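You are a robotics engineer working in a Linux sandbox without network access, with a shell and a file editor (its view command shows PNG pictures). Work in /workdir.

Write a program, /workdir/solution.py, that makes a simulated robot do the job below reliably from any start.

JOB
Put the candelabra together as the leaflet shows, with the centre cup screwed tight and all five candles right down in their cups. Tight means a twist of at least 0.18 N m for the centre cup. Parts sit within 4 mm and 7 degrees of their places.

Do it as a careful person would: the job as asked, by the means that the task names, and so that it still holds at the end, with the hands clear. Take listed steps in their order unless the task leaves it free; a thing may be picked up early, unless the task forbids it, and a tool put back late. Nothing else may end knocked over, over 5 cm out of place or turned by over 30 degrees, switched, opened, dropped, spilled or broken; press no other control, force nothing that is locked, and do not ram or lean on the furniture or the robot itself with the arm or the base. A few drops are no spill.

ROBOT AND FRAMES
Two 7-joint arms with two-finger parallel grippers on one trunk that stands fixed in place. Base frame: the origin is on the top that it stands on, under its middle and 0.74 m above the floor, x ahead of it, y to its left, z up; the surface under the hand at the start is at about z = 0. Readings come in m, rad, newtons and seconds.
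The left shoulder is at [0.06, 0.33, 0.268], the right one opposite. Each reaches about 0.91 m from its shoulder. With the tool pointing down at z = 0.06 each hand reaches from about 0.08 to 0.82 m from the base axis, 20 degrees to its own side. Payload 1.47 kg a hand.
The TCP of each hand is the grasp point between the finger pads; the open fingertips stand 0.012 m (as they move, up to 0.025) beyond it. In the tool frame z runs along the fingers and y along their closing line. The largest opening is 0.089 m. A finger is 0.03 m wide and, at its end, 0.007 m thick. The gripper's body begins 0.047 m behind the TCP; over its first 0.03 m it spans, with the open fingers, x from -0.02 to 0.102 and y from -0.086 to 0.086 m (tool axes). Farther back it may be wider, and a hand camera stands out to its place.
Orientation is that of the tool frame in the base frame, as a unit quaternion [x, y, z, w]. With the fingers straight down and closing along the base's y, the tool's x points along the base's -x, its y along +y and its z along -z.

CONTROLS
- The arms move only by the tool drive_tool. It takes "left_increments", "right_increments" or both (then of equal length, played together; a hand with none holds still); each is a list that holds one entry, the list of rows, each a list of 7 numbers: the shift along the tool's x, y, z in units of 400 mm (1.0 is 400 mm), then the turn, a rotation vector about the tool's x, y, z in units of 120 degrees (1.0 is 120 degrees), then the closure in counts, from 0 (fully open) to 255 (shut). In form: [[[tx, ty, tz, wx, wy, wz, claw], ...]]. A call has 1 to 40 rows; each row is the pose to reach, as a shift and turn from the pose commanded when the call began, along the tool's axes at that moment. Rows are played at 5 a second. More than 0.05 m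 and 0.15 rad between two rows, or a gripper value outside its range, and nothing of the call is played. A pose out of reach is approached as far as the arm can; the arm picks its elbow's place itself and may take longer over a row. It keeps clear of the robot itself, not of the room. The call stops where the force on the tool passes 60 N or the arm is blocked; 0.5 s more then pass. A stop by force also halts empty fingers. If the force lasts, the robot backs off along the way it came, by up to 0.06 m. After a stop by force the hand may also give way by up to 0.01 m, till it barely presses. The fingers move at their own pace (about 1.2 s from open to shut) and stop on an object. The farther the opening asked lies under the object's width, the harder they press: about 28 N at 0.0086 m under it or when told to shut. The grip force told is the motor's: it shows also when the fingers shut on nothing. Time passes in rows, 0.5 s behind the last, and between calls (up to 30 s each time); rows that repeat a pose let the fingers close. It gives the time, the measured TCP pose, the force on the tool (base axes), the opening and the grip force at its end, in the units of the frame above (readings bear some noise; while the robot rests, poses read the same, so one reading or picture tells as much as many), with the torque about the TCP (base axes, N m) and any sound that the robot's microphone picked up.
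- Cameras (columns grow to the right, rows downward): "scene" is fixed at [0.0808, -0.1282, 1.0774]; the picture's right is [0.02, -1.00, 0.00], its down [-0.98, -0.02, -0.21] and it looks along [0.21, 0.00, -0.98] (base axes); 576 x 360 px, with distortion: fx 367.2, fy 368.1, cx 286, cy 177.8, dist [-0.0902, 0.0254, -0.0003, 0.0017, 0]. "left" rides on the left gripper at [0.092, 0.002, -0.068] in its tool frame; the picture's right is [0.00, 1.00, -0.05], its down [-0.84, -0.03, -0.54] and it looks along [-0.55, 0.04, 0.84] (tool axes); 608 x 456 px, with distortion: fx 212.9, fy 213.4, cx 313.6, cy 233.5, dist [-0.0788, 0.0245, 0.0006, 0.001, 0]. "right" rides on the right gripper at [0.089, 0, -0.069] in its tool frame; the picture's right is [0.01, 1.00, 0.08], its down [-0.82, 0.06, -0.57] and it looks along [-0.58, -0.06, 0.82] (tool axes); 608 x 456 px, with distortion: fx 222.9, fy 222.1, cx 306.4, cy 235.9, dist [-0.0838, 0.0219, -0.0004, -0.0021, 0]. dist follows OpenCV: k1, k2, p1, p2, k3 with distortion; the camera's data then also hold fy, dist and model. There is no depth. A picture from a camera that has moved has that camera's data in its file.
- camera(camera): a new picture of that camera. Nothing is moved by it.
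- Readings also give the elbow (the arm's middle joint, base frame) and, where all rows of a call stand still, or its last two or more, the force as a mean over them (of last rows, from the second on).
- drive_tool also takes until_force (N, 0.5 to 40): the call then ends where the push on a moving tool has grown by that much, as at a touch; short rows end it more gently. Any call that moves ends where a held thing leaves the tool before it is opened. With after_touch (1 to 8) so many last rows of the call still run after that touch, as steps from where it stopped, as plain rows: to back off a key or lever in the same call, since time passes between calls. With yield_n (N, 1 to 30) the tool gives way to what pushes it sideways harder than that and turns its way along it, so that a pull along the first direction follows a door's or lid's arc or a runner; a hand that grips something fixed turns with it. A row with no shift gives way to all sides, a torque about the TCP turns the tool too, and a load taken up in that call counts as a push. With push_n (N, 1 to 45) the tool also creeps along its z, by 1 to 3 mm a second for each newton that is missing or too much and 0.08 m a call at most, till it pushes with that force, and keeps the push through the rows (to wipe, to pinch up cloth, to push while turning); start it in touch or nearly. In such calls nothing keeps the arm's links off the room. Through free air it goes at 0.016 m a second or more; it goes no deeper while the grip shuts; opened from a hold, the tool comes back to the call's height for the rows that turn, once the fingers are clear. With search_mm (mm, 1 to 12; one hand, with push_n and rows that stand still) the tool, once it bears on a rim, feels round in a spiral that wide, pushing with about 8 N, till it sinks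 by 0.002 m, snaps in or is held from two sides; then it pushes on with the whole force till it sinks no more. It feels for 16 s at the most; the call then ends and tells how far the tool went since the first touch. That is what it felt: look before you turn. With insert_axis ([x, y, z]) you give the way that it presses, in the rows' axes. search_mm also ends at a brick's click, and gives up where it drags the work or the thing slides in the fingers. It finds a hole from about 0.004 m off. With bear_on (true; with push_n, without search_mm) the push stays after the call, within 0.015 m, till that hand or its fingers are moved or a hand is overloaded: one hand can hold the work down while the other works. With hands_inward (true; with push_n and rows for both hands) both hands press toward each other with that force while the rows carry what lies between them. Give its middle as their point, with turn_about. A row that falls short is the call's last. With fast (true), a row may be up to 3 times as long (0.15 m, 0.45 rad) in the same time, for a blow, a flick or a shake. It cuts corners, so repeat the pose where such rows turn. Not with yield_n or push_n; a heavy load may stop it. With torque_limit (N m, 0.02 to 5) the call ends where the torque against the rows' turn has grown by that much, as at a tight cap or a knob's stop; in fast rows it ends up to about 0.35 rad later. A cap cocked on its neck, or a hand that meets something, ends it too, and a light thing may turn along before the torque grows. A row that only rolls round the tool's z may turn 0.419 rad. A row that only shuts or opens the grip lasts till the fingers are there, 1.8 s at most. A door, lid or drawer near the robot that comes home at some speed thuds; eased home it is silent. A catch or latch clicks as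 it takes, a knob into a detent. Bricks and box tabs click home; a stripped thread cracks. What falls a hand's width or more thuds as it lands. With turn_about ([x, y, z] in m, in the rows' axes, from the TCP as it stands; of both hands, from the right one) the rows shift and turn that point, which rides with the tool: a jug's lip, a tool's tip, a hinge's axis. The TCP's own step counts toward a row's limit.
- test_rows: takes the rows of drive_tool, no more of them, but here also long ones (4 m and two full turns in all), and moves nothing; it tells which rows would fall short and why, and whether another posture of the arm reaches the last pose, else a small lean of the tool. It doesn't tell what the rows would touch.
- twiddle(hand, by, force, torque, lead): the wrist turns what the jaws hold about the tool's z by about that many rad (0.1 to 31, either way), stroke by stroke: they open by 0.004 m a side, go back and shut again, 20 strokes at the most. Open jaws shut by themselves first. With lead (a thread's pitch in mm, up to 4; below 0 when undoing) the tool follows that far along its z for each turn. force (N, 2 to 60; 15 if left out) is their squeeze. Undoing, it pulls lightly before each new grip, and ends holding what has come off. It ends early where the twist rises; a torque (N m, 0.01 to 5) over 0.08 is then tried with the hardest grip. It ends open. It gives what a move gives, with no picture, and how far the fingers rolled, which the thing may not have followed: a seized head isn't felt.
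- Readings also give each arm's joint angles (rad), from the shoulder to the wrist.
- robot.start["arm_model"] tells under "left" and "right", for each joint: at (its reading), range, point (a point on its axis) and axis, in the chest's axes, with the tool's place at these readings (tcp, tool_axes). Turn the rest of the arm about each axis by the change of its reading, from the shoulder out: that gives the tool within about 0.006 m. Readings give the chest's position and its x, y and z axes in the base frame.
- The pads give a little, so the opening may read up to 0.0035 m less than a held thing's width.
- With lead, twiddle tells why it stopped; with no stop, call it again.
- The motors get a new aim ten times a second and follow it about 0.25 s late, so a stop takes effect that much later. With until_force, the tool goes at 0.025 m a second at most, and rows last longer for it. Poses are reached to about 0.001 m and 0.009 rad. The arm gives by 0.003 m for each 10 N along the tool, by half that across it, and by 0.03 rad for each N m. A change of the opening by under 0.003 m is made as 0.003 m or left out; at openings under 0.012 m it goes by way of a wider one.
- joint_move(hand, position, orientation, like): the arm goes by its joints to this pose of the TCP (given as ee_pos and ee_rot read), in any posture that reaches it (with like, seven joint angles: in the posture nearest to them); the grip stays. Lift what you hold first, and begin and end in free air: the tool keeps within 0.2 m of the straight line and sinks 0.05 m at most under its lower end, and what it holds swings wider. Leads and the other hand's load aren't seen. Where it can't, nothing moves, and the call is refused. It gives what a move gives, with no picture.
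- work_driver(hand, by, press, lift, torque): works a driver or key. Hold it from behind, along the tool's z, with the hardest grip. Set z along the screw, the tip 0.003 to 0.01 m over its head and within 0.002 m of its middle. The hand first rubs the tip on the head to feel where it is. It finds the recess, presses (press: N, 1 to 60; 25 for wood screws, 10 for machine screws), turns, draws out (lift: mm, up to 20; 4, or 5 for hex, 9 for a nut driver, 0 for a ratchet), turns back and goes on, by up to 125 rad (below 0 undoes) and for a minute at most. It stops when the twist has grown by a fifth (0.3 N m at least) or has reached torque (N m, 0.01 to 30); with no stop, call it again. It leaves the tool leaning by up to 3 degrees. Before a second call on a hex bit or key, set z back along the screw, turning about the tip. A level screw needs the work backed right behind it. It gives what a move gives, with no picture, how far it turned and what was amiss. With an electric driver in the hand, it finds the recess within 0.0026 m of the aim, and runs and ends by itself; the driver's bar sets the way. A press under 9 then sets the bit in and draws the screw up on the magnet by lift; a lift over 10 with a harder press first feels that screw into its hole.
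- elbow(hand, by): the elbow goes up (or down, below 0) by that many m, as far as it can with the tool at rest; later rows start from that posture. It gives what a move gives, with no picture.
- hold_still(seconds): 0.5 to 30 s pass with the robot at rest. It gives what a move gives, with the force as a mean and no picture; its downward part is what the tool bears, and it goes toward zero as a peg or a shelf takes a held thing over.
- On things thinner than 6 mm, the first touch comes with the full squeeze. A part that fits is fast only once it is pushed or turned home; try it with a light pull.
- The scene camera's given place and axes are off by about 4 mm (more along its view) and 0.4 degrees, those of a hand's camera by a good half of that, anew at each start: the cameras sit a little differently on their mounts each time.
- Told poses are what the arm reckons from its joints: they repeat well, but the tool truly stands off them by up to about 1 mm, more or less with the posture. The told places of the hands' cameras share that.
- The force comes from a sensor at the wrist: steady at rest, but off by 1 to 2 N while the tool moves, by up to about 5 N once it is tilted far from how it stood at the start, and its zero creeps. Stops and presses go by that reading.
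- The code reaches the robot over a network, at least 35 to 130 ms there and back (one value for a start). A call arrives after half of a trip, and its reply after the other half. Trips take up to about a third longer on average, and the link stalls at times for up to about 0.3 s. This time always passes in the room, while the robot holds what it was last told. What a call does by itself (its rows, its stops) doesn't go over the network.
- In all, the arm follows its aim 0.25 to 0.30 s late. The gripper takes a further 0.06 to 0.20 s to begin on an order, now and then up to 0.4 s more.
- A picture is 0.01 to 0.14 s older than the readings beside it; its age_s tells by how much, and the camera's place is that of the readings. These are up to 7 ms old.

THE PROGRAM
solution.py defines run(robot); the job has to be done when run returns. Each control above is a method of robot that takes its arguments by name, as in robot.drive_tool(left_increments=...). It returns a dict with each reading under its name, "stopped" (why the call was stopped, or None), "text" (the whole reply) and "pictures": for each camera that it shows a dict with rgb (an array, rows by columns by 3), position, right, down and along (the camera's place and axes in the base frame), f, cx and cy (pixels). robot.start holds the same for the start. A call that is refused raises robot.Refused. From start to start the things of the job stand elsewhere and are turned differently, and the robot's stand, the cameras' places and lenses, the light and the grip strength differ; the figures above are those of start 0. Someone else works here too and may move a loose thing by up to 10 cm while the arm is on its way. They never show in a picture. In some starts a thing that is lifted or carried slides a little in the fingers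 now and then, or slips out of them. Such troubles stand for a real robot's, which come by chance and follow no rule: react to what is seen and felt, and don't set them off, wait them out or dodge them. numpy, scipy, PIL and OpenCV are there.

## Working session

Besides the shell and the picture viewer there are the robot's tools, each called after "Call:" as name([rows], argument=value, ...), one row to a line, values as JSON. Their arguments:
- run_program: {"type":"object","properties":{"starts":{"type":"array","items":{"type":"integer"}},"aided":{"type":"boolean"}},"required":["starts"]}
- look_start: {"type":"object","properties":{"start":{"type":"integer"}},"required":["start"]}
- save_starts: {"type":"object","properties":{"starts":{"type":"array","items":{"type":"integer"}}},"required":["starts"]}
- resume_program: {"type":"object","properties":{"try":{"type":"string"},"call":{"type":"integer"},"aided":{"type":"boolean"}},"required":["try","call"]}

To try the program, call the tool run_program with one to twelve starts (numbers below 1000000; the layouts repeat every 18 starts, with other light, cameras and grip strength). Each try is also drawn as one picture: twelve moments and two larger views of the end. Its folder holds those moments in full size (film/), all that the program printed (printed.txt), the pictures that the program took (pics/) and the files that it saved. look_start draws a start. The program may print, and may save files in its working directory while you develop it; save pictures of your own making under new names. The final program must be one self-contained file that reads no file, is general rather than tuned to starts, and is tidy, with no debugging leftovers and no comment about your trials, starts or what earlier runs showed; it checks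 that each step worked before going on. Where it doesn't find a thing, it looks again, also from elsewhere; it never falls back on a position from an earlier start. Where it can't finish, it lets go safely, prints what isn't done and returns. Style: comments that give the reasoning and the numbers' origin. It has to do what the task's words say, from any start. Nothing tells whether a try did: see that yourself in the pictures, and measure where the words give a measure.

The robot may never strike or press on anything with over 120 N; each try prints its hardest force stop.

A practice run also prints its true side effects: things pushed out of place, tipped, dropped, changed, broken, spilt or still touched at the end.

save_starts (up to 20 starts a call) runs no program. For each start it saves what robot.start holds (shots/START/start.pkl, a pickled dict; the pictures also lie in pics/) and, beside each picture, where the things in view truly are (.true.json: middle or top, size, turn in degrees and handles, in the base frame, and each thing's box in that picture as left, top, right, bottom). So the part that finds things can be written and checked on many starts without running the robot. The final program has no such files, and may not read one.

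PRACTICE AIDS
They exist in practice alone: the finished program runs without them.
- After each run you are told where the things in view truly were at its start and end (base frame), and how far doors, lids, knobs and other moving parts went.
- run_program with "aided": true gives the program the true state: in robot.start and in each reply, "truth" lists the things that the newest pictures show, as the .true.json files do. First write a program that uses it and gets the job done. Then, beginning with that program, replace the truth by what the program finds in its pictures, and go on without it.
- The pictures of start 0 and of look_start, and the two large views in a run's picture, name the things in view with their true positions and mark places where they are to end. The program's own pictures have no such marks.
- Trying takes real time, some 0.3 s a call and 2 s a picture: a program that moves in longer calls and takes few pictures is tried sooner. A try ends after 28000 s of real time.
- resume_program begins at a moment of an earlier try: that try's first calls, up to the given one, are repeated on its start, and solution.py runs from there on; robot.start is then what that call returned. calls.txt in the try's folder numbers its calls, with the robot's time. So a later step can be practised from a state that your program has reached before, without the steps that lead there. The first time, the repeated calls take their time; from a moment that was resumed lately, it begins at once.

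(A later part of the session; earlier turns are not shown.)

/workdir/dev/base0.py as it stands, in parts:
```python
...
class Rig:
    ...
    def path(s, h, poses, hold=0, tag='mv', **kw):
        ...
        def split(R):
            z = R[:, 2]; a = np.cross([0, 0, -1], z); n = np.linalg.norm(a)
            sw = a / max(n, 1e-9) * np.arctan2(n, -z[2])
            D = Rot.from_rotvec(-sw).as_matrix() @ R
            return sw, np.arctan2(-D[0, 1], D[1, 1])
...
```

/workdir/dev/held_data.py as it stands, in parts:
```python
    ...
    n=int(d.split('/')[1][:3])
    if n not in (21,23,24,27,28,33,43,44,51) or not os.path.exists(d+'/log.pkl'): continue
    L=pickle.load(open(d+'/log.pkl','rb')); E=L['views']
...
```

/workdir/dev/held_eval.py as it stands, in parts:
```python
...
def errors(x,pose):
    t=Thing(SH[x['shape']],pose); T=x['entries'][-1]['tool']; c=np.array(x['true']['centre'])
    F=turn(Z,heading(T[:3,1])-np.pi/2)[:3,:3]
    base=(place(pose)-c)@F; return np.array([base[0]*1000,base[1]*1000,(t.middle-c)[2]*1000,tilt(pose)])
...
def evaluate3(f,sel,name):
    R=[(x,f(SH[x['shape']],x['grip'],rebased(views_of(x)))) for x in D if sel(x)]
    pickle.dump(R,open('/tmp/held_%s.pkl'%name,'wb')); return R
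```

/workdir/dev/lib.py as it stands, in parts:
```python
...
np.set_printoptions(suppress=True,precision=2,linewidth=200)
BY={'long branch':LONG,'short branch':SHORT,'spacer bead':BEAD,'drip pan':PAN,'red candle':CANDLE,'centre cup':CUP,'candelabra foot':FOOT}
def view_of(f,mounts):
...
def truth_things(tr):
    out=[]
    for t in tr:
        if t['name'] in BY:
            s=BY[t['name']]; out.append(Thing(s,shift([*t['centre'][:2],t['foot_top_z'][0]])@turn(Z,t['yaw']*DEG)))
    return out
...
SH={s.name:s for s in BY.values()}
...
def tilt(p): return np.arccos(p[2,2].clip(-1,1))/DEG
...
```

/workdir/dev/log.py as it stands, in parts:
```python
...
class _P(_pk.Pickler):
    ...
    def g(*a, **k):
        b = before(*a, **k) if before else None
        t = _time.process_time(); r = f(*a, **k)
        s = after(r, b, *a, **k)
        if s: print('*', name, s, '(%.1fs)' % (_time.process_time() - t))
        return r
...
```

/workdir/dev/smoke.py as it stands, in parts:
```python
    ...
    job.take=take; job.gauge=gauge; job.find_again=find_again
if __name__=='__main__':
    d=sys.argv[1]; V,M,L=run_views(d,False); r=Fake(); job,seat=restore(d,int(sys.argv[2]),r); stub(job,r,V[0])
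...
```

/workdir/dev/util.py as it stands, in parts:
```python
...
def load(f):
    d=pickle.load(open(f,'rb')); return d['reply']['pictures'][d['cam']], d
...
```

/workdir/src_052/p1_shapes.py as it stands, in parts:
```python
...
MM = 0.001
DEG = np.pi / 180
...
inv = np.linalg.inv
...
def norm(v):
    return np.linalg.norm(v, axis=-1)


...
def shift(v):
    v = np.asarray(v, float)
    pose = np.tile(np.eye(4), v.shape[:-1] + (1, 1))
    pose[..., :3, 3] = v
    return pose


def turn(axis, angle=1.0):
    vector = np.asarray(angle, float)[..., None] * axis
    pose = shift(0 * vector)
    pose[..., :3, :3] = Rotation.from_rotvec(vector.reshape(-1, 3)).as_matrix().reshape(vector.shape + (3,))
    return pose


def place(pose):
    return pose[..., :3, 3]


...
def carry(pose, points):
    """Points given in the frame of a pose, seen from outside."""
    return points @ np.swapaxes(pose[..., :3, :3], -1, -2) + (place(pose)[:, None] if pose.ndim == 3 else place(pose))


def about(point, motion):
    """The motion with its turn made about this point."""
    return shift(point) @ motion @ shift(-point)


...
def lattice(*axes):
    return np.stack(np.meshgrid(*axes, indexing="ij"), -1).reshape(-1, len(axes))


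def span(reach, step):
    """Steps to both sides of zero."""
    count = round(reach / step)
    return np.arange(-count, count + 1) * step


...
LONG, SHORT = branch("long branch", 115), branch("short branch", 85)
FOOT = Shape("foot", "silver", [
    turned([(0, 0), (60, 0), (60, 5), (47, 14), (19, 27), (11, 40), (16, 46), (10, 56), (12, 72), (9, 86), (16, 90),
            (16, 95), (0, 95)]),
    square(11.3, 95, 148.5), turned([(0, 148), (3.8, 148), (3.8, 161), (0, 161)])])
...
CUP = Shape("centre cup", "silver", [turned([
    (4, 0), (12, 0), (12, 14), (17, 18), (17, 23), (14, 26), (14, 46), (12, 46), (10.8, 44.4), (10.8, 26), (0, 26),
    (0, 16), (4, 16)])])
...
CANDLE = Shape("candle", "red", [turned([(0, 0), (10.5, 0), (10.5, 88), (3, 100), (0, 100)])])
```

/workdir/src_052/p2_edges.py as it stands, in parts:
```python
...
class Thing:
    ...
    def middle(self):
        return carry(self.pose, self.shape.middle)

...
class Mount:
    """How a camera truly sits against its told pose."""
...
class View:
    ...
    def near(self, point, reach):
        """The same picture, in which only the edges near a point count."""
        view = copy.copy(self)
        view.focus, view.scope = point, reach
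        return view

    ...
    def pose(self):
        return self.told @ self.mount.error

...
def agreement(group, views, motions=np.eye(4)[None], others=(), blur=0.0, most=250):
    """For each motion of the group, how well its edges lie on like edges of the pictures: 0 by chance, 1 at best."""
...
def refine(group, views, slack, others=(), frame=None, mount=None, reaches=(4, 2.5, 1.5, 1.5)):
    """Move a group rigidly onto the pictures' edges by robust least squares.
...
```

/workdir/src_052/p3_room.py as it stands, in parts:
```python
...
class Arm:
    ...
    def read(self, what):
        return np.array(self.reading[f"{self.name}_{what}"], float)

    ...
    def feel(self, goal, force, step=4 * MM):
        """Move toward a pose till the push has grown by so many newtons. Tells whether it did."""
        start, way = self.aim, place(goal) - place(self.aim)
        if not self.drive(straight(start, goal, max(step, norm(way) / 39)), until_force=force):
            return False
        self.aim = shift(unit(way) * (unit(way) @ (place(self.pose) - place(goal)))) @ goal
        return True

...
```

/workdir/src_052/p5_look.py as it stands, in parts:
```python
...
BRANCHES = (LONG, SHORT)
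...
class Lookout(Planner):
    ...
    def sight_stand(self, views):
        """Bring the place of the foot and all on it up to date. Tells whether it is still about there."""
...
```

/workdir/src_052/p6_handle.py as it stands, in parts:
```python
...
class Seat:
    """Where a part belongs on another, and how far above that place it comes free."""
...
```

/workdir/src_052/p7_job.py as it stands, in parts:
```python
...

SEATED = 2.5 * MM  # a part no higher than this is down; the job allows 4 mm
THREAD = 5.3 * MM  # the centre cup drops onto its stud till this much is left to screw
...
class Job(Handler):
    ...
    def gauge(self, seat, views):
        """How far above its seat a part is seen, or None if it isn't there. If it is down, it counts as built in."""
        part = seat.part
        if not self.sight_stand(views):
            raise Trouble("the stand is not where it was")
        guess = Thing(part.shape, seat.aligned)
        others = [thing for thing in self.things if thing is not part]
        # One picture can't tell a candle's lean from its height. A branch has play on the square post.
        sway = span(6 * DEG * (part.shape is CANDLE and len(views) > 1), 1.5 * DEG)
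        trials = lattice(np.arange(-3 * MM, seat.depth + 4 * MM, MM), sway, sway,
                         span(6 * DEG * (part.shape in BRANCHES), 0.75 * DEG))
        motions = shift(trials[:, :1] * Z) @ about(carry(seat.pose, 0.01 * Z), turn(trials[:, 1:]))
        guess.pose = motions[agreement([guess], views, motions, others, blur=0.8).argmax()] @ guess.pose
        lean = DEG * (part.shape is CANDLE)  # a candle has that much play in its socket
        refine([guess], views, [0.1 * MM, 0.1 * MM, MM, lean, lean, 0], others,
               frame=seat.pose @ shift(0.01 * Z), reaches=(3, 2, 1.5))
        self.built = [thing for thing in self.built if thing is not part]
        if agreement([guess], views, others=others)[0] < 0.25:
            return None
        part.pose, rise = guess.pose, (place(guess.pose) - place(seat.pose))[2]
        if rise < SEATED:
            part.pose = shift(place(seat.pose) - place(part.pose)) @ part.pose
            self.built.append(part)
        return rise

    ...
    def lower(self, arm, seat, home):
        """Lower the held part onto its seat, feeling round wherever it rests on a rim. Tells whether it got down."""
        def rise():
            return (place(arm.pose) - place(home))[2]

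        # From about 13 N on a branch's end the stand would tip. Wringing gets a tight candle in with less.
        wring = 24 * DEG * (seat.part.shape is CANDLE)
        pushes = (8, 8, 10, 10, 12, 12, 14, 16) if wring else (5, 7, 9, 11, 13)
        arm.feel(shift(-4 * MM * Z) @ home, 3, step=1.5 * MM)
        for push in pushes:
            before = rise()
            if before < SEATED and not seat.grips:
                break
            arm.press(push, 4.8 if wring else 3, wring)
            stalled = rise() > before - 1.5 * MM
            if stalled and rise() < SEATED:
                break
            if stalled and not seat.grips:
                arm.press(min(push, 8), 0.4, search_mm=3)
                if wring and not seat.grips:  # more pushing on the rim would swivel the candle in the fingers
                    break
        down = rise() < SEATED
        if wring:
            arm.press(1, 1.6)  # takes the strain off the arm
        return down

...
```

```bash
cd /workdir && cat > dev/first_touch.py <<'EOF'
import re,sys,numpy as np,collections
DEPTH={'long':66,'spacer':50,'bead':50,'short':28,'centre':12-5.3,'drip':24.2,'candle':20}
num=lambda s:[float(x) for x in s.split()]
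R=collections.defaultdict(list)
for d in sys.argv[1:]:
    try: lines=open(d+'/printed.txt').read().split('\n')
    except FileNotFoundError: continue
    first=None
    for l in lines:
        if l.startswith('* sight_held'):
            m=re.search(r'err \[([^]]*)\]',l); err=num(m[1]) if m else [np.nan]*3
        m=re.match(r'\s*\[(\d+)\] (\S+) [lr] \[([^]]*)\]',l)
        if m:
            z=num(m[3])[2]
            if m[2]=='feel<lower<insert': first=z; call=m[1]
        m=re.match(r'\* lower (\w+).* (True|False) calls (\d+) off\(tool\) \[([^]]*)\]',l)
        if m and first:
            rise=first-(z+num(m[4])[2]); R[m[1]].append((round(rise-DEPTH[m[1]],1),d[5:],call,m[2],m[3],err)); first=None
for k,v in R.items():
    v.sort(reverse=True); print(k,len(v),np.percentile([x[0] for x in v],[5,25,50,75,95]))
    for x in v[:9]:
        if x[0]>-1: print('   ',x)
EOF
python3 dev/first_touch.py runs/02[78]_* runs/033_* runs/044_* runs/05[13]_*
```

```text
long 67 [-65.91 -65.25 -14.9  -14.05 -12.83]
bead 68 [-49.9   -49.3   -23.95  -14.675 -14.   ]
short 67 [-27.67 -26.9  -14.6  -13.75 -12.93]
centre 67 [-7.3  -6.9  -6.2  -1.3   0.82]
    (1.8, '033_start212', '223', 'True', '3', [-0.3, -0.8, 2.2])
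    (1.6, '044_start403', '245', 'True', '3', [1.1, 0.6, 2.0])
    (1.4, '033_start204', '392', 'True', '3', [0.1, -0.7, 3.7])
    (1.0, '044_start402', '222', 'True', '3', [-1.6, -0.4, 3.0])
    (0.4, '053_start1032', '302', 'True', '2', [0.5, -0.3, 0.9])
    (0.0, '028_start104', '191', 'True', '2', [1.1, 0.0, 1.5])
    (-0.0, '027_start34', '166', 'True', '2', [0.4, 0.3, 0.3])
    (-0.1, '053_start1026', '277', 'True', '2', [-0.1, 0.3, 1.4])
    (-0.3, '053_start1029', '388', 'True', '2', [-0.4, -0.5, 0.5])
drip 267 [-24.27 -23.7  -23.2   -2.6   -1.2 ]
    (0.7, '027_start3', '454', 'False', '9', [-2.9, -34.7, 5.6])
    (-0.2, '044_start409', '349', 'True', '2', [0.9, 0.3, 0.2])
    (-0.3, '044_start405', '346', 'True', '3', [-1.2, 1.1, 0.6])
    (-0.3, '028_start101', '214', 'True', '3', [-1.9, 1.3, -1.1])
    (-0.5, '051_start1021', '328', 'True', '3', [-0.2, 2.0, -0.8])
    (-0.6, '033_start215', '352', 'True', '3', [-0.6, 1.7, 0.2])
    (-0.7, '027_start32', '428', 'True', '3', [-1.5, 1.5, 0.4])
    (-0.9, '027_start14', '469', 'True', '3', [-1.2, 0.4, 0.4])
candle 328 [-9.4   -4.    -3.2   -2.7   -1.535]
    (8.8, '053_start1029', '676', 'False', '4', [-1.4, 0.9, 9.9])
    (7.0, '027_start39', '623', 'True', '8', [-0.3, 0.4, 8.3])
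    (-0.2, '053_start1031', '509', 'True', '4', [-1.6, -1.6, 1.2])
    (-0.2, '044_start411', '480', 'True', '4', [-0.8, -0.0, 0.2])
    (-0.5, '051_start1023', '353', 'True', '5', [-1.8, 0.8, 0.1])
```

```bash
cd /workdir && cat > dev/gauge_data.py <<'EOF'
exec(open('dev/lib.py').read())
import re
out=[]
for d in sorted(glob.glob('runs/*')):
    n=int(d.split('/')[1][:3])
    if n not in (21,23,24,27,28,33,43,44,51,52,53) or not os.path.exists(d+'/log.pkl'): continue
    L=pickle.load(open(d+'/log.pkl','rb')); E=L['views']
    fs=[f for f in sorted(glob.glob(d+'/pics/*.png'),key=lambda f:int(os.path.basename(f).split('_')[0])) if '/000_' not in f and 'scene' not in f][-len(E):]
    if len(fs)!=len(E): continue
    looks=[]; 
    for l in open(d+'/printed.txt'):
        m=re.match(r'\s*\[\d+\] look (\d+)',l)
        if m: looks.append(int(m[1]))
        elif l.startswith('* track foot'): group=looks; looks=[]
        elif l.startswith('* gauge candle') and len(group)>1:
            out.append(dict(run=d,ks=group,files=[fs[k] for k in group],entries=[E[k] for k in group],line=l.strip(),final=group[-1]==len(E)-1))
        elif l.startswith('*'): looks=[]
pickle.dump(out,open('dev/gauge.pkl','wb'))
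print(len(out),sum(x['final'] for x in out))
for x in out:
    if not x['final']: print(x['run'][5:],x['ks'],x['line'][8:100])
EOF
python3 dev/gauge_data.py; sed -i 's/43,44,51)/43,44,51,53)/' dev/held_data.py; python3 dev/held_data.py | grep -E "053|median|^[0-9]" | cut -c1-150
```

```text
145 97
021_start10 [99, 100, 101] candle rise -1.4 agree 0.58 err [-0.2 -0.  -0. ] tilt 2.3/2 (1.2s)
021_start11 [91, 92, 93] candle rise -0.8 agree 0.56 err [-0.5 -0.6  0.9] tilt 0.8/1 (1.1s)
021_start11 [102, 103, 104] candle rise -0.2 agree 0.55 err [-0.5  0.2  0.9] tilt 0.8/1 (1.1s)
021_start12 [91, 92, 93] candle rise 12.6 agree 0.61 err [ 0.7  0.2 -0.2] tilt 1.9/2 (1.1s)
021_start12 [98, 99, 100] candle rise 12.9 agree 0.60 err [-0.3 -0.2  0.1] tilt 1.6/2 (1.1s)
021_start12 [105, 106, 107] candle rise 12.0 agree 0.60 err [-0.  -0.1 -0.8] tilt 1.7/2 (1.2s)
021_start12 [112, 113, 114] candle rise 12.1 agree 0.61 err [-0.1 -0.  -0.7] tilt 1.7/2 (1.1s)
021_start12 [119, 120, 121] candle rise 12.3 agree 0.61 err [-0.  -0.3  0.5] tilt 1.5/1 (1.1s)
021_start12 [126, 127, 128] candle rise 12.0 agree 0.61 err [-0.  -0.4  0.2] tilt 1.7/2 (1.1s)
021_start12 [133, 134, 135] candle rise 11.6 agree 0.58 err [ 0.  -0.2 -0.2] tilt 1.9/2 (1.1s)
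021_start12 [140, 141, 142] candle rise 11.3 agree 0.61 err [ 0.   0.1 -0.5] tilt 1.9/2 (1.1s)
021_start12 [147, 148, 149] candle rise 11.4 agree 0.61 err [ 0.1  0.3 -0.4] tilt 2.0/2 (1.1s)
021_start12 [154, 155, 156] candle rise 10.3 agree 0.60 err [-0.3 -0.1 -1.5] tilt 2.5/2 (1.1s)
021_start12 [161, 162, 163] candle rise -2.2 agree 0.52 err [  0.2  -0.5 -10.8] tilt 2.8/2 (1.2s)
021_start12 [170, 171, 172] candle rise 13.1 agree 0.57 err [0.1 0.1 0.3] tilt 1.2/1 (1.1s)
021_start12 [177, 178, 179] candle rise 12.6 agree 0.59 err [-0.2  0.1 -0.2] tilt 1.5/1 (1.1s)
021_start12 [184, 185, 186] candle rise 12.3 agree 0.59 err [ 0.3  0.3 -0.4] tilt 0.9/1 (1.1s)
021_start12 [191, 192, 193] candle rise 12.5 agree 0.59 err [ 0.1  0.4 -0.3] tilt 0.8/1 (1.1s)
021_start12 [198, 199, 200] candle rise 12.6 agree 0.59 err [ 0.3  0.4 -0.2] tilt 0.6/0 (1.1s)
021_start12 [205, 206, 207] candle rise 11.6 agree 0.59 err [ 0.3  0.3 -0.1] tilt 0.6/1 (1.0s)
021_start12 [212, 213, 214] candle rise 11.7 agree 0.58 err [ 0.2  0.4 -0.1] tilt 0.5/1 (1.0s)
021_start12 [219, 220, 221] candle rise 11.5 agree 0.58 err [ 0.2  0.3 -0.2] tilt 0.8/1 (1.0s)
021_start12 [226, 227, 228] candle rise 11.1 agree 0.60 err [ 0.4  0.3 -0.7] tilt 1.0/1 (1.0s)
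021_start12 [233, 234, 235] candle rise 10.9 agree 0.59 err [ 0.1  0.2 -0.8] tilt 1.0/1 (1.0s)
021_start12 [240, 241, 242] candle rise 10.6 agree 0.60 err [ 0.1 -0.3 -0.1] tilt 1.0/1 (1.0s)
021_start7 [129, 130, 131] candle rise -0.2 agree 0.56 err [ 1.  -0.   0.7] tilt 1.2/1 (1.3s)
021_start9 [130, 131, 132] candle rise -1.3 agree 0.60 err [-0.8  1.   0.3] tilt 1.6/2 (1.2s)
023_start1 [163, 164, 165] candle rise None agree -0.01 err [  22.1 -202.5   65.2] tilt 0.3/1 (1.3s)
023_start15 [152, 153, 154] candle rise None agree 0.03 err [-112.9  -19.2  103.2] tilt 0.2/0 (1.3s)
023_start2 [130, 131, 132] candle rise -0.8 agree 0.56 err [-1.1  0.6 -0.1] tilt 1.6/1 (1.3s)
023_start6 [108, 109, 110] candle rise 0.0 agree 0.69 err [-0.6  0.4  0.3] tilt 2.0/2 (1.4s)
024_start35 [133, 134, 135] candle rise 8.8 agree 0.76 err [ 0.8 -0.4  0.9] tilt 6.4/7 (1.2s)
024_start35 [139, 140, 141] candle rise 8.0 agree 0.76 err [-0.2  0.4  1.1] tilt 6.3/7 (1.3s)
024_start35 [145, 146, 147] candle rise 5.1 agree 0.79 err [ 0.6 -0.3  0.4] tilt 4.8/5 (1.2s)
024_start35 [151, 152, 153] candle rise 1.8 agree 0.74 err [ 0.9  0.4 -0.6] tilt 3.0/4 (1.3s)
027_start32 [135, 136, 137] candle rise -1.1 agree 0.65 err [-0.6 -0.4  0.3] tilt 0.6/0 (1.1s)
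033_start200 [92, 93, 94] candle rise -1.1 agree 0.60 err [-0.5  0.1  0.4] tilt 0.4/0 (1.5s)
033_start212 [89, 90, 91] candle rise -0.2 agree 0.60 err [-0.1  0.1  0.6] tilt 1.1/1 (1.5s)
033_start212 [99, 100, 101] candle rise -0.7 agree 0.65 err [ 0.3 -0.4  0.6] tilt 0.5/0 (1.5s)
043_start300 [132, 133, 134] candle rise None agree 0.06 err [-1.7 80.6 85.3] tilt 0.3/3 (1.4s)
043_start301 [133, 134, 135] candle rise None agree 0.05 err [103.4 -60.7 104.4] tilt 0.4/0 (1.2s)
043_start305 [287, 288, 289] candle rise None agree -0.08 err [-90.  -73.9 103.6] tilt 0.1/1 (1.3s)
044_start402 [93, 94, 95] candle rise 0.4 agree 0.62 err [ 0.4 -0.2  0.1] tilt 1.2/1 (1.3s)
044_start403 [113, 114, 115] candle rise -2.1 agree 0.64 err [0.4 0.  1.5] tilt 1.5/1 (1.3s)
051_start1020 [115, 116, 117] candle rise None agree -0.04 err [ 88.9 104.9  43.7] tilt 0.3/0 (1.6s)
052_start1020 [21, 22, 23] candle rise -0.6 agree 0.52 err [-0.8  0.3  0.4] tilt 3.8/4 (2.0s)
053_start1029 [143, 144, 145] candle rise -1.6 agree 0.48 err [  1.2  -1.9 -14.2] tilt 10.3/13 (1.5s)
053_start1031 [124, 125, 126] candle rise 0.0 agree 0.73 err [-0.1 -0.8  0.7] tilt 2.6/3 (1.6s)
1832
long branch 128 median [0.18 0.03 0.74] mad [0.66 0.48 0.5 ]
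    053_start1024 [36, 37] [0.45 1.03 5.54] 0 slant 0
short branch 124 median [0.32 0.06 0.74] mad [0.65 0.55 0.74]
    053_start1025 [55, 56] [0.05 0.47 6.34] 0 slant 0
    053_start1027 [76, 77] [ 0.76 -0.79  3.97] 0 slant 12
    053_start1031 [47, 48] [0.68 0.08 5.64] 0 slant 0
bead 149 median [ 0.23 -0.03  0.64] mad [0.71 0.42 0.71]
drip pan 512 median [0.46 0.01 0.24] mad [0.6  0.46 0.45]
    053_start1027 [127] [ 0.41 -1.28  4.17] 2 slant 32
    053_start1031 [60] [0.08 1.71 2.4 ] 3 slant 11
candle 697 median [ 0.45 -0.02  0.63] mad [0.78 0.45 0.72]
    053_start1024 [99] [ 3.15 -0.2   3.27] 1 slant 32
    053_start1026 [100] [ 2.26 -0.   -3.12] 0 slant 62
    053_start1029 [139, 140] [-0.96  0.16 11.54] 2 slant 0
    053_start1030 [109, 110] [-0.76  1.2   3.99] 0 slant 12
    053_start1033 [40] [ 3.24 -0.01 -2.1 ] 0 slant 41
    053_start1034 [99] [ 2.63 -0.04 -2.91] 0 slant 62
centre cup 222 median [0.17 0.04 0.56] mad [0.79 0.52 0.7 ]
    053_start1029 [89] [ 2.61 -0.4   3.99] 2 slant 41
```

```bash
cd /workdir && cat > dev/gauge_eval.py <<'EOF'
exec(open('dev/lib.py').read())
D=pickle.load(open('dev/gauge.pkl','rb'))
def views_of(x):
    V=[]
    for f,e in zip(x['files'],x['entries']):
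        m=Mount(); m.error=e['mount']
        V.append(View(dict(e['pic'],rgb=cv2.imread(f)[:,:,::-1]),m,e['tool'],e['opening']))
    return V
def old(seat,views,others):
    part=seat.part; guess = Thing(part.shape, seat.aligned)
    sway = span(6 * DEG * (part.shape is CANDLE and len(views) > 1), 1.5 * DEG)
    trials = lattice(np.arange(-3 * MM, seat.depth + 4 * MM, MM), sway, sway, [0])
    motions = shift(trials[:, :1] * Z) @ about(carry(seat.pose, 0.01 * Z), turn(trials[:, 1:]))
    guess.pose = motions[agreement([guess], views, motions, others, blur=0.8).argmax()] @ guess.pose
    refine([guess], views, [0.1 * MM, 0.1 * MM, MM, DEG, DEG, 0], others, frame=seat.pose @ shift(0.01 * Z), reaches=(3, 2, 1.5))
    return guess,0
def new(seat,views,others,blur=0.8):
    part=seat.part; guess = Thing(part.shape, seat.aligned); mouth = seat.pose @ shift(seat.depth * Z)
    for sway in (span(16*DEG*(len(views)>1),2*DEG),[0]):
        guess.pose = guess.pose @ shift((place(seat.pose) - place(guess.pose)) * Z)
        trials = lattice(np.arange(-3 * MM, seat.depth + 4 * MM, MM*(1+(len(sway)>1))), sway, sway, [0])
        motions = about(place(mouth), turn(trials[:, 1:])) @ shift(trials[:, :1] * guess.pose[:3, 2])
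        s=agreement([guess], views, motions, others, blur=blur)
        guess.pose = motions[s.argmax()] @ guess.pose
        refine([guess], views, [0.1 * MM, 0.1 * MM, MM, DEG, DEG, 0], others, frame=mouth, reaches=(3, 2, 1.5))
    return guess,s.max()-s[abs(trials[:,0]-trials[s.argmax(),0])>4*MM].max()
def cases(x):
    V=views_of(x); e=x['entries'][-1]
    things=[Thing(SH[n],p) for n,p,h in e['things']]
    one=lambda s:[t for t in things if t.shape is s][0]
    foot=one(FOOT); job=Job.__new__(Job); job.things=things; job.foot=foot
    spots=[(one(LONG),-0.115,.022),(one(LONG),0.115,.022),(one(SHORT),-0.085,.022),(one(SHORT),0.085,.022),(one(CUP),0,.026)]
    seats=[]
    for b,u,z in spots:
        s=Seat(None,b,shift([u,0,z]),0.02); s.part=min((t for t in things if t.shape is CANDLE),key=lambda t:norm(place(t.pose)-place(s.pose)))
        if norm(place(s.part.pose)-place(s.pose))<0.04: seats.append(s)
    job.built=[foot]+[t for t in things if t is not foot and place(t.pose)[2]>place(foot.pose)[2]+0.06]
    job.sight_stand(V)
    tr=[t for en in x['entries'] for t in en['truth'] or []]
    for s in seats:
        c=[t for t in tr if t['name']=='red candle' and norm(np.array(t['centre'])-carry(s.pose,0.05*Z))<0.04]
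        lv=[t['foot_top_z'][0] for t in tr if t['name']=='candelabra foot']
        if c: yield V,s,[t for t in things if t is not s.part],c[0]
if __name__=='__main__':
    R=[]; half=int(sys.argv[1])
    for x in D[half::2]:
        for V,s,others,t in cases(x):
            o={}
            for k,f in dict(old=old,new=new).items():
                t0=time.process_time(); g,margin=f(s,V,others)
                o[k]=((place(g.pose)-place(s.pose))[2]*1000,(g.middle[2]-t['centre'][2])*1000,tilt(g.pose),t['tilt'],agreement([g],V,others=others)[0],margin,time.process_time()-t0)
            R.append((x['run'][5:],x['ks'],o))
    pickle.dump(R,open('/tmp/gauge_%d.pkl'%half,'wb'))
EOF
cat > dev/gauge_rep.py <<'EOF'
import pickle,numpy as np
np.set_printoptions(suppress=True,precision=2,linewidth=200)
R=sum((pickle.load(open('/tmp/gauge_%d.pkl'%h,'rb')) for h in (0,1)),[])
for k in R[0][2]:
    A=np.array([r[2][k] for r in R]); print(k,len(A),'rise, zerr, tilt, true tilt, agree, margin, secs'); print(np.percentile(A,[0,1,50,99,100],axis=0))
    for r,a in zip(R,A):
        if abs(a[1])>2 or abs(a[2]-a[3])>2 or a[4]<0.47 or a[2]>4.5: print('   ',r[0],r[1],a)
EOF
export OMP_NUM_THREADS=1 OPENBLAS_NUM_THREADS=1; (python3 dev/gauge_eval.py 0 & python3 dev/gauge_eval.py 1; wait); python3 dev/gauge_rep.py
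```

```text
old 603 rise, zerr, tilt, true tilt, agree, margin, secs
[[ -4.33 -17.55   0.02   0.     0.46   0.     0.09]
 [ -3.14  -2.71   0.11   0.     0.55   0.     0.14]
 [ -0.76  -0.29   0.8    1.     0.66   0.     0.22]
 [ 12.7    1.77   4.78   4.     0.86   0.     0.26]
 [ 13.85   5.61  10.29  14.     0.88   0.     0.28]]
    021_start11 [102, 103, 104] [-3.02 -2.12  2.33  1.    0.65  0.    0.23]
    021_start12 [219, 220, 221] [ 8.86 -2.03  4.07  2.    0.88  0.    0.13]
    021_start5 [127, 128, 129] [-4.22 -3.91  1.92  0.    0.67  0.    0.2 ]
    021_start9 [130, 131, 132] [-3.98 -3.65  1.23  1.    0.71  0.    0.21]
    021_start9 [130, 131, 132] [-3.02 -2.69  0.94  2.    0.67  0.    0.22]
    023_start15 [152, 153, 154] [-2.86 -2.14  1.49  0.    0.59  0.    0.19]
    023_start2 [152, 153, 154] [-2.15 -2.21  0.4   0.    0.62  0.    0.23]
    023_start2 [152, 153, 154] [-2.02 -2.08  0.95  0.    0.69  0.    0.23]
    024_start35 [133, 134, 135] [8.78 0.9  6.41 7.   0.76 0.   0.21]
    024_start35 [145, 146, 147] [4.92 0.19 4.79 5.   0.78 0.   0.2 ]
    027_start32 [135, 136, 137] [-2.68 -2.36  1.55  0.    0.73  0.    0.19]
    033_start205 [108, 109, 110] [-2.22 -2.28  0.49  1.    0.57  0.    0.24]
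    033_start212 [99, 100, 101] [5.25 5.61 6.14 1.   0.78 0.   0.09]
    043_start300 [173, 174, 175] [-2.36 -2.53  1.07  1.    0.71  0.    0.21]
    053_start1029 [143, 144, 145] [ -1.57 -15.75  10.29  13.     0.49   0.     0.21]
    021_start10 [99, 100, 101] [-3.14 -2.1   0.8   0.    0.63  0.    0.22]
    021_start12 [170, 171, 172] [ 8.29 -2.68  5.19  2.    0.85  0.    0.15]
    023_start2 [130, 131, 132] [-2.65 -2.71  0.58  0.    0.64  0.    0.21]
    024_start26 [105, 106, 107] [-2.25 -2.52  1.19  1.    0.63  0.    0.21]
    024_start35 [139, 140, 141] [7.98 1.11 6.3  7.   0.76 0.   0.21]
    027_start18 [115, 116, 117] [-2.13 -2.1   1.53  2.    0.73  0.    0.19]
    028_start101 [90, 91, 92] [-2.6  -2.16  0.5   1.    0.59  0.    0.22]
    028_start109 [130, 131, 132] [-2.18 -2.04  0.96  0.    0.66  0.    0.25]
    028_start109 [130, 131, 132] [-2.41 -2.28  0.92  1.    0.61  0.    0.22]
    028_start109 [130, 131, 132] [-2.58 -2.45  1.15  0.    0.67  0.    0.24]
    028_start111 [152, 153, 154] [-2.45 -2.21  0.35  0.    0.73  0.    0.23]
    028_start111 [152, 153, 154] [-2.24 -2.01  1.27  0.    0.71  0.    0.22]
    033_start200 [92, 93, 94] [-3.07 -2.65  1.48  1.    0.69  0.    0.19]
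    043_start300 [132, 133, 134] [-3.13 -3.3   1.39  1.    0.57  0.    0.19]
    043_start305 [287, 288, 289] [-2.15 -2.23  1.74  1.    0.65  0.    0.2 ]
    043_start305 [287, 288, 289] [-2.06 -2.12  0.91  1.    0.67  0.    0.21]
    044_start403 [113, 114, 115] [-3.87 -2.41  3.17  2.    0.74  0.    0.23]
    044_start404 [105, 106, 107] [-0.11  2.03  0.42  0.    0.62  0.    0.23]
    044_start408 [93, 94, 95] [-2.37 -2.33  0.79  0.    0.62  0.    0.23]
    052_start1020 [21, 22, 23] [-2.29 -1.91  4.58  3.    0.76  0.    0.16]
    053_start1029 [160, 161, 162] [ -3.5  -17.55   9.51  14.     0.46   0.     0.21]
    053_start1031 [124, 125, 126] [-4.33 -3.61  1.41  0.    0.6   0.    0.22]
    053_start1031 [124, 125, 126] [-3.09 -2.35  1.02  0.    0.62  0.    0.24]
    053_start1031 [124, 125, 126] [2.6  3.33 0.64 1.   0.64 0.   0.23]
new 603 rise, zerr, tilt, true tilt, agree, margin, secs
[[-4.33 -4.02  0.07  0.    0.52  0.01  0.19]
 [-3.01 -2.59  0.12  0.    0.55  0.02  0.29]
 [-0.75 -0.29  0.91  1.    0.66  0.08  0.44]
 [12.84  1.74  5.56  4.    0.87  0.15  0.52]
 [16.25 14.25 13.35 14.    0.88  0.19  0.53]]
    021_start12 [219, 220, 221] [ 9.23 -1.67  4.31  2.    0.88  0.03  0.26]
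    021_start5 [127, 128, 129] [-4.33 -4.02  2.26  0.    0.67  0.13  0.36]
    021_start5 [127, 128, 129] [-2.41 -2.08  0.76  0.    0.65  0.1   0.45]
    021_start9 [130, 131, 132] [-3.89 -3.56  1.34  1.    0.71  0.08  0.42]
    021_start9 [130, 131, 132] [-2.52 -2.19  1.26  2.    0.66  0.08  0.45]
    023_start15 [152, 153, 154] [-2.91 -2.19  1.81  0.    0.58  0.09  0.38]
    023_start2 [152, 153, 154] [-2.5  -2.57  1.21  0.    0.69  0.04  0.41]
    024_start35 [133, 134, 135] [8.77 0.9  6.33 7.   0.76 0.03 0.42]
    024_start35 [145, 146, 147] [5.33 0.58 5.05 5.   0.79 0.04 0.43]
    027_start32 [135, 136, 137] [-2.5  -2.18  1.78  0.    0.73  0.1   0.37]
    033_start205 [108, 109, 110] [-2.37 -2.43  0.56  1.    0.57  0.06  0.45]
    033_start205 [108, 109, 110] [-1.33 -1.43  2.39  0.    0.6   0.06  0.46]
    033_start212 [99, 100, 101] [14.96 14.25 13.26  1.    0.72  0.07  0.19]
    043_start300 [173, 174, 175] [-2.35 -2.52  1.21  1.    0.7   0.09  0.4 ]
    053_start1027 [152, 153, 154] [-2.57 -2.23  0.52  1.    0.6   0.03  0.42]
    053_start1029 [143, 144, 145] [15.49  0.76 13.35 13.    0.65  0.05  0.41]
    021_start11 [91, 92, 93] [-1.58 -0.71  3.07  1.    0.79  0.14  0.32]
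    021_start12 [170, 171, 172] [ 9.19 -1.71  4.28  2.    0.84  0.02  0.31]
    021_start12 [212, 213, 214] [ 9.82 -1.07  4.15  2.    0.87  0.02  0.31]
    023_start2 [130, 131, 132] [-2.9  -2.96  0.74  0.    0.64  0.08  0.43]
    024_start35 [139, 140, 141] [7.93 1.06 6.36 7.   0.76 0.04 0.41]
    027_start12 [93, 94, 95] [-2.42 -2.01  1.92  0.    0.67  0.08  0.44]
    028_start101 [90, 91, 92] [-2.83 -2.39  0.57  1.    0.59  0.07  0.44]
    028_start101 [90, 91, 92] [-2.76 -2.59  5.92  3.    0.59  0.11  0.44]
    028_start109 [130, 131, 132] [-3.01 -2.89  1.61  0.    0.67  0.1   0.42]
    028_start111 [152, 153, 154] [-2.46 -2.22  0.36  0.    0.73  0.08  0.44]
    028_start111 [152, 153, 154] [-2.24 -2.01  1.39  0.    0.71  0.09  0.43]
    033_start200 [92, 93, 94] [-2.77 -2.35  1.69  1.    0.69  0.05  0.39]
    043_start300 [132, 133, 134] [-3.13 -3.31  1.63  1.    0.56  0.07  0.42]
    043_start308 [166, 167, 168] [-1.89 -2.09  2.13  1.    0.66  0.05  0.41]
    044_start403 [113, 114, 115] [-4.   -2.57  3.8   2.    0.74  0.07  0.49]
    044_start404 [105, 106, 107] [0.04 2.18 0.53 0.   0.63 0.08 0.45]
    044_start408 [93, 94, 95] [-2.21 -2.17  0.9   0.    0.62  0.09  0.46]
    052_start1020 [21, 22, 23] [-2.42 -2.12  5.57  3.    0.76  0.09  0.35]
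    053_start1029 [160, 161, 162] [16.25  1.62 12.87 14.    0.67  0.04  0.42]
    053_start1031 [124, 125, 126] [-3.98 -3.26  1.63  0.    0.6   0.05  0.45]
    053_start1031 [124, 125, 126] [-2.86 -2.13  1.21  0.    0.63  0.04  0.46]
```

```bash
cd /workdir && cat dev/edit.py && python3 - <<'EOF'
exec(open('dev/edit.py').read())
f='src/p7_job.py'
s=open(f).read()
a=s.index("        guess = Thing(part.shape, seat.aligned)\n"); b=s.index("        self.built = [thing for thing in self.built if thing is not part]")
s=s[:a]+'''        guess, mouth = Thing(part.shape, seat.aligned), seat.pose @ shift(seat.depth * Z)
        others = [thing for thing in self.things if thing is not part]
        # A branch has play on the square post. A candle may be cocked in its socket, which takes more than one
        # picture to tell; and its small tip gives its height only once its long sides fit, hence the second round.
        lean, play = DEG * (part.shape is CANDLE), span(6 * DEG * (part.shape in BRANCHES), 0.75 * DEG)
        for sway in (span(16 * lean * (len(views) > 1), 2 * DEG), [0]):
            guess.pose = guess.pose @ shift((place(seat.pose) - place(guess.pose)) * Z)
            trials = lattice(np.arange(-3 * MM, seat.depth + 4 * MM, MM), sway, sway, play)
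            motions = about(place(mouth), turn(trials[:, 1:])) @ shift(trials[:, :1] * guess.pose[:3, 2])
            guess.pose = motions[agreement([guess], views, motions, others, blur=0.8).argmax()] @ guess.pose
            refine([guess], views, [0.1 * MM, 0.1 * MM, MM, lean, lean, 0], others, frame=mouth, reaches=(3, 2, 1.5))
'''+s[b:]
s=s.replace('''        if rise < SEATED:
            part.pose = shift(place''','''        if rise < SEATED and guess.pose[2, 2] > np.cos(7 * DEG):
            part.pose = shift(place''')
s=s.replace("SEATED = 2.5 * MM  # a part no higher than this is down; the job allows 4 mm","SEATED = 2.5 * MM  # a part no higher than this is down; the job allows 4 mm, and 7 degrees")
s=s.replace('''        arm.feel(shift(-4 * MM * Z) @ home, 3, step=1.5 * MM)
        for push in pushes:''','''        arm.feel(shift(-4 * MM * Z) @ home, 3, step=1.5 * MM)
        early = (place(seat.part.pose) - place(seat.pose))[2] - seat.depth
        if early > 3.5 * MM:  # a touch so far above the rim shows that the part has slid down between the pads
            arm.grip = inv(arm.pose) @ shift(-early * Z) @ seat.part.pose
            return False
        for push in pushes:''')
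open(f,'w').write(s)
EOF
diff src_052/p7_job.py src/p7_job.py | head -60; sed -n '/^class Arm/,/^class Planner/p' src/p3_room.py
```

```text
import sys
def sub(f,a,b,n=1):
    s=open('/workdir/src/'+f).read() if '/' not in f else open(f).read()
    assert s.count(a)==n,(f,a[:60],s.count(a))
    open('/workdir/src/'+f if '/' not in f else f,'w').write(s.replace(a,b))
def between(f,a,b,new):
    p='/workdir/src/'+f; s=open(p).read(); i=s.index(a); j=s.index(b,i) if b else len(s)
    open(p,'w').write(s[:i]+new+s[j:])
7c7
< SEATED = 2.5 * MM  # a part no higher than this is down; the job allows 4 mm
---
> SEATED = 2.5 * MM  # a part no higher than this is down; the job allows 4 mm, and 7 degrees
134c134
<         guess = Thing(part.shape, seat.aligned)
---
>         guess, mouth = Thing(part.shape, seat.aligned), seat.pose @ shift(seat.depth * Z)
136,144c136,144
<         # One picture can't tell a candle's lean from its height. A branch has play on the square post.
<         sway = span(6 * DEG * (part.shape is CANDLE and len(views) > 1), 1.5 * DEG)
<         trials = lattice(np.arange(-3 * MM, seat.depth + 4 * MM, MM), sway, sway,
<                          span(6 * DEG * (part.shape in BRANCHES), 0.75 * DEG))
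<         motions = shift(trials[:, :1] * Z) @ about(carry(seat.pose, 0.01 * Z), turn(trials[:, 1:]))
<         guess.pose = motions[agreement([guess], views, motions, others, blur=0.8).argmax()] @ guess.pose
<         lean = DEG * (part.shape is CANDLE)  # a candle has that much play in its socket
<         refine([guess], views, [0.1 * MM, 0.1 * MM, MM, lean, lean, 0], others,
<                frame=seat.pose @ shift(0.01 * Z), reaches=(3, 2, 1.5))
---
>         # A branch has play on the square post. A candle may be cocked in its socket, which takes more than one
>         # picture to tell; and its small tip gives its height only once its long sides fit, hence the second round.
>         lean, play = DEG * (part.shape is CANDLE), span(6 * DEG * (part.shape in BRANCHES), 0.75 * DEG)
>         for sway in (span(16 * lean * (len(views) > 1), 2 * DEG), [0]):
>             guess.pose = guess.pose @ shift((place(seat.pose) - place(guess.pose)) * Z)
>             trials = lattice(np.arange(-3 * MM, seat.depth + 4 * MM, MM), sway, sway, play)
>             motions = about(place(mouth), turn(trials[:, 1:])) @ shift(trials[:, :1] * guess.pose[:3, 2])
>             guess.pose = motions[agreement([guess], views, motions, others, blur=0.8).argmax()] @ guess.pose
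>             refine([guess], views, [0.1 * MM, 0.1 * MM, MM, lean, lean, 0], others, frame=mouth, reaches=(3, 2, 1.5))
149c149
<         if rise < SEATED:
---
>         if rise < SEATED and guess.pose[2, 2] > np.cos(7 * DEG):
198a199,202
>         early = (place(seat.part.pose) - place(seat.pose))[2] - seat.depth
>         if early > 3.5 * MM:  # a touch so far above the rim shows that the part has slid down between the pads
>             arm.grip = inv(arm.pose) @ shift(-early * Z) @ seat.part.pose
>             return False
class Arm:
    def __init__(self, robot, name):
        self.robot, self.name, self.reading = robot, name, robot.start
        model, chest = robot.start["arm_model"][name], shift(robot.start["chest position"])
        chest[:3, :3] = np.transpose(robot.start["chest axes"])
        self.rest, self.range = np.array(model["at"]), np.array(model["range"])
        self.pivots, self.axes = carry(chest, np.array(model["point"])), unit(np.array(model["axis"]) @ chest[:3, :3].T)
        self.rest_tool = shift(model["tcp"])
        self.rest_tool[:3, :3] = np.transpose(model["tool_axes"])
        self.rest_tool = chest @ self.rest_tool
        self.shoulder = self.pivots[0]
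        self.mount = Mount()
        self.aim, self.claw = self.pose, 0
        # The thing in the hand, the grasp chosen, its true pose in the tool frame, and the opening on taking it.
        self.held, self.grasp, self.grip, self.width = None, None, None, 0.0
        self.tried = []  # tool poses that it has gone for in the present step
        self.first_view = self.look()
        self.eye = carry(inv(self.pose), self.first_view.eye)

    def read(self, what):
        return np.array(self.reading[f"{self.name}_{what}"], float)

    @property
    def pose(self):
        return shift(self.read("ee_pos")) @ turn(Rotation.from_quat(self.read("ee_rot")).as_rotvec())

    @property
    def opening(self):
        return float(self.read("opening"))

    def look(self):
        picture = self.robot.camera(camera=self.name)["pictures"][self.name]
        return View(picture, self.mount, self.pose, self.opening)

    def chain(self, angles):
        """Tool poses, joint pivots and joint axes for rows of joint angles."""
        pose, pivots, axes = shift(0 * angles[:, :3]), [], []
        for pivot, axis, angle in zip(self.pivots, self.axes, (angles - self.rest).T):
            pivots.append(pose[:, :3, :3] @ pivot + place(pose))
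            axes.append(pose[:, :3, :3] @ axis)
            pose = pose @ about(pivot, turn(axis, angle))
        return pose @ self.rest_tool, np.stack(pivots, 1), np.stack(axes, 1)

    def solve(self, poses):
        """Joint angles for tool poses with the elbow up (third joint at 0), and by how much they miss."""
        bearing = heading(place(poses) - 0.25 * poses[:, :3, 2] - self.shoulder)
        side = np.sign(self.axes[0, 2])  # the arms mirror each other
        angles = np.tile([0, 0, 0, 1.2, 0, 1.2, 0.0], (len(poses), 1))
        angles[:, 0] = side * bearing
        angles[:, 6] = side * (bearing - heading(poses[:, :3, 1]) - np.pi / 2)
        for _ in range(14):
            tool, pivots, axes = self.chain(angles)
            error = np.hstack([place(poses) - place(tool), 0.3 * rotvec(poses @ inv(tool))])
            jacobian = np.dstack([np.cross(axes, place(tool)[:, None] - pivots), 0.3 * axes])
            jacobian[:, 2] = 0
            damped = jacobian.swapaxes(1, 2) @ jacobian + 1e-4 * np.eye(6)
            step = (jacobian @ np.linalg.solve(damped, error[..., None]))[..., 0]
            angles += step / np.maximum(1, abs(step).max(1, keepdims=True) / 0.4)
        return wrap(angles), norm(error)

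    def balls(self, angles):
        """The arm as spheres (x, y, z, radius): upper arm and elbow, forearm and wrist, hand, camera."""
        tool, pivots, _ = self.chain(angles)
        shoulder, elbow, wrist, flange = pivots[:, 0], pivots[:, 3], pivots[:, 5], pivots[:, 6]
        eye = tool[:, :3, :3] @ self.eye + place(tool)
        spheres = [(a + share * (b - a), radius) for a, b, sizes in (
            (shoulder, elbow, {0: 0.11, 0.35: 0.08, 0.7: 0.09, 1: 0.11}),
            (elbow, wrist, {0.25: 0.08, 0.5: 0.06, 0.75: 0.06, 1: 0.07}),
            (flange, place(tool), {-0.6: 0.06, 0: 0.06, 0.5: 0.08, 0.9: 0.05})) for share, radius in sizes.items()]
        return np.stack([np.c_[centre, np.full(len(angles), radius)] for centre, radius in spheres + [(eye, 0.035)]], 1)

    def note(self, reading, aim=None):
        """Take in a reply, and check that the load is still in the hand."""
        self.reading = reading
        # Rows count from the commanded pose, which the motors follow in steps of 1 mm and 0.5 degrees.
        # Keeping track of it avoids adding up these roundings.
        self.aim = self.pose if aim is None or self.miss(aim) > 4 * MM else aim
        if self.held:
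            self.held.pose = self.pose @ self.grip
            if self.opening < self.width - 3 * MM:
                lost, self.held = self.held, None
                raise Trouble(f"the {lost.shape.name} slipped out of the {self.name} hand")
        return reading["stopped"]

    def order(self, control, aim=None, **arguments):
        """Have the robot move this arm. Tells why it stopped early, or None."""
        try:
            return self.note(control(**arguments), aim)
        except self.robot.Refused as refusal:
            raise NoWay(f"the {self.name} arm refused a move: {refusal}") from refusal

    def miss(self, goal):
        return apart(self.pose, goal)

    def rows(self, poses):
        moves = inv(self.aim) @ poses
        rows = np.c_[place(moves) / 0.4, rotvec(moves) / (120 * DEG), np.full(len(moves), self.claw)]
        return {f"{self.name}_increments": [rows.tolist()]}

    def reaches(self, poses):
        """Ask the robot, which knows its own shape better than the spheres tell it."""
        return "fall short" not in self.robot.test_rows(**self.rows(poses))["text"]

    def drive(self, poses, **options):
        return self.order(self.robot.drive_tool, poses[-1], **self.rows(poses), **options)

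    def move(self, *goals):
        rows = [[*straight(start, goal, ROW_SHIFT), goal] for start, goal in zip((self.aim, *goals), goals)]
        if self.drive(np.concatenate(rows)) or self.miss(goals[-1]) > 0.01:
            raise Trouble(f"the {self.name} hand was held up")

    def feel(self, goal, force, step=4 * MM):
        """Move toward a pose till the push has grown by so many newtons. Tells whether it did."""
        start, way = self.aim, place(goal) - place(self.aim)
        if not self.drive(straight(start, goal, max(step, norm(way) / 39)), until_force=force):
            return False
        self.aim = shift(unit(way) * (unit(way) @ (place(self.pose) - place(goal)))) @ goal
        return True

    def press(self, force, seconds, wring=0.0, **options):
        """Push the load down along its axis, following whatever gives way, and turn it to and fro by wring."""
        # The last stroke is a clockwise one: had the centre cup followed its candle, that would draw it tight again.
        rolls = turn(Z, wring * np.sin(np.arange(1, round(5 * seconds) + 1) * np.pi / 8) ** 2)
        load = self.grip if self.held else DOWN
        self.drive(self.aim @ load @ rolls @ inv(load), push_n=force, insert_axis=(-load[:3, 2]).tolist(), **options)
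        self.aim = self.pose

    def tug(self):
        """Pull at the load, by hardly more than the arm gives. Tells how much the hand bore."""
        start = self.aim
        self.move(shift(4 * MM * Z) @ start)
        borne = -self.read("ft_force")[2]
        self.move(start)
        return borne

    def swing(self, goal, angles):
        stop = self.order(self.robot.joint_move, goal, hand=self.name, position=place(goal).tolist(),
                          orientation=Rotation.from_matrix(goal[:3, :3]).as_quat().tolist(), like=angles.tolist())
        if stop:
            raise Trouble(f"the {self.name} arm did not get there: {stop}")

    def open_to(self, opening):
        self.claw = int(np.clip(255 * (1 - opening / WIDEST), 0, 255))
        self.drive(np.array([self.aim] * 2))


class Planner:
```

```bash
cd /workdir && cat > dev/held_eval2.py <<'EOF'
exec(open('dev/held_eval.py').read())
def variant(shape,grip,views,ps=4,tip=0):
    tool, thing = views[-1].tool, Thing(shape, views[-1].tool @ grip)
    pads = tool @ shift(0.015 * Z)
    x, z, pitch = lattice(span(6 * MM, 1.5 * MM), np.arange(-6, 16, 1.5) * MM, span(8 * DEG, ps * DEG)).T
    slides = np.c_[x, 0 * x, z]
    motions = pads @ shift(slides) @ turn(Y, pitch) @ inv(pads)
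    doubts = 0.02 * (norm(slides @ tool[:3, :3].T * (1, 1, 0.5 / len(views))) / MM + abs(pitch) / DEG)
    s=agreement([thing], views+[v.near(carry(thing.pose,0.1*Z),0.02) for v in views]*tip, motions, blur=1.5)
    k=(s-doubts).argmax()
    thing.pose = motions[k] @ thing.pose
    refine([thing], views, [MM, MM, MM / 2, DEG, DEG, 0], frame=pads)
    return thing.pose,(s[doubts==0].max(),s[k])
def f(shape,grip,views):
    return {'now':variant(shape,grip,views),'ps2':variant(shape,grip,views,2),'tip1':variant(shape,grip,views,4,1),'both':variant(shape,grip,views,2,2)}
R=evaluate3(f,lambda x:x['shape']=='candle' and len(x['ks'])==2,'c2')
for k in R[0][1]:
    E=np.array([errors(x,o[k][0]) for x,o in R]); ok=np.array([x['true']['tilt']<=1 for x,o in R]); med=np.median(E[ok],0)
    print(k,len(R),'med',med,'sd',E[ok].std(0))
    for (x,o),e in zip(R,E):
        if abs(e[2]-med[2])>2.5 or abs(e[3]-x['true']['tilt'])>2.5 or x['true']['tilt']<=1 and norm(e[:2]-med[:2])>3: print('    ',x['run'][5:],x['ks'],e.round(1),'true',(x['off']*1000).round(1),x['true']['tilt'],np.round(o[k][1],2))
EOF
OMP_NUM_THREADS=1 timeout 570 python3 dev/held_eval2.py
```

```text
now 484 med [1.32 0.04 0.69 0.47] sd [0.75 0.59 1.16 0.27]
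     027_start39 [127, 128] [-2.  -0.6 19.1  1.5] true [-0.5 -0.1 19.1] 1 [0.46 0.46]
     043_start304 [245, 246] [19.9 -4.4  2.6  1.9] true [18.3  1.7  3.5] 8 [0.13 0.17]
     044_start400 [75, 76] [ 2.2 -0.9 -2.3  0.9] true [1.7 0.4 1.1] 0 [0.52 0.57]
     053_start1024 [85, 86] [ 1.6  1.1 -1.8  0.7] true [ 0.1 -0.5 -0.1] 0 [0.55 0.61]
     053_start1029 [139, 140] [-1.9 -0.1  9.9  0.3] true [-1.   0.2 11.5] 2 [0.58 0.6 ]
ps2 484 med [1.31 0.04 0.71 0.5 ] sd [0.74 0.59 1.13 0.36]
     027_start39 [127, 128] [-2.  -0.6 19.1  1.5] true [-0.5 -0.1 19.1] 1 [0.46 0.46]
     043_start304 [245, 246] [19.9 -4.4  2.6  1.9] true [18.3  1.7  3.5] 8 [0.13 0.17]
     044_start400 [75, 76] [ 2.2 -0.9 -2.3  0.9] true [1.7 0.4 1.1] 0 [0.52 0.57]
     053_start1024 [85, 86] [ 1.6  1.1 -1.8  0.7] true [ 0.1 -0.5 -0.1] 0 [0.55 0.61]
     053_start1029 [139, 140] [-1.9 -0.1  9.9  0.3] true [-1.   0.2 11.5] 2 [0.58 0.6 ]
tip1 484 med [1.32 0.04 0.71 0.49] sd [0.73 0.59 1.14 0.27]
     027_start39 [127, 128] [-2.  -0.6 19.1  1.5] true [-0.5 -0.1 19.1] 1 [0.38 0.38]
     033_start205 [90, 91] [-0.4  2.6  2.9  1. ] true [ 0.2 -0.1  0.1] 1 [0.27 0.29]
     043_start304 [245, 246] [19.9 -4.4  2.6  1.9] true [18.3  1.7  3.5] 8 [0.09 0.15]
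     053_start1024 [85, 86] [ 1.6  1.1 -1.8  0.7] true [ 0.1 -0.5 -0.1] 0 [0.52 0.58]
both 484 med [1.31 0.04 0.71 0.51] sd [0.72 0.59 1.11 0.31]
     027_start39 [127, 128] [-2.  -0.6 19.1  1.5] true [-0.5 -0.1 19.1] 1 [0.32 0.32]
     033_start205 [90, 91] [-0.4  2.6  2.9  1. ] true [ 0.2 -0.1  0.1] 1 [0.24 0.27]
     043_start304 [245, 246] [19.9 -4.4  2.6  1.9] true [18.3  1.7  3.5] 8 [0.06 0.14]
     053_start1024 [85, 86] [ 1.6  1.1 -1.8  0.7] true [ 0.1 -0.5 -0.1] 0 [0.5  0.55]
```

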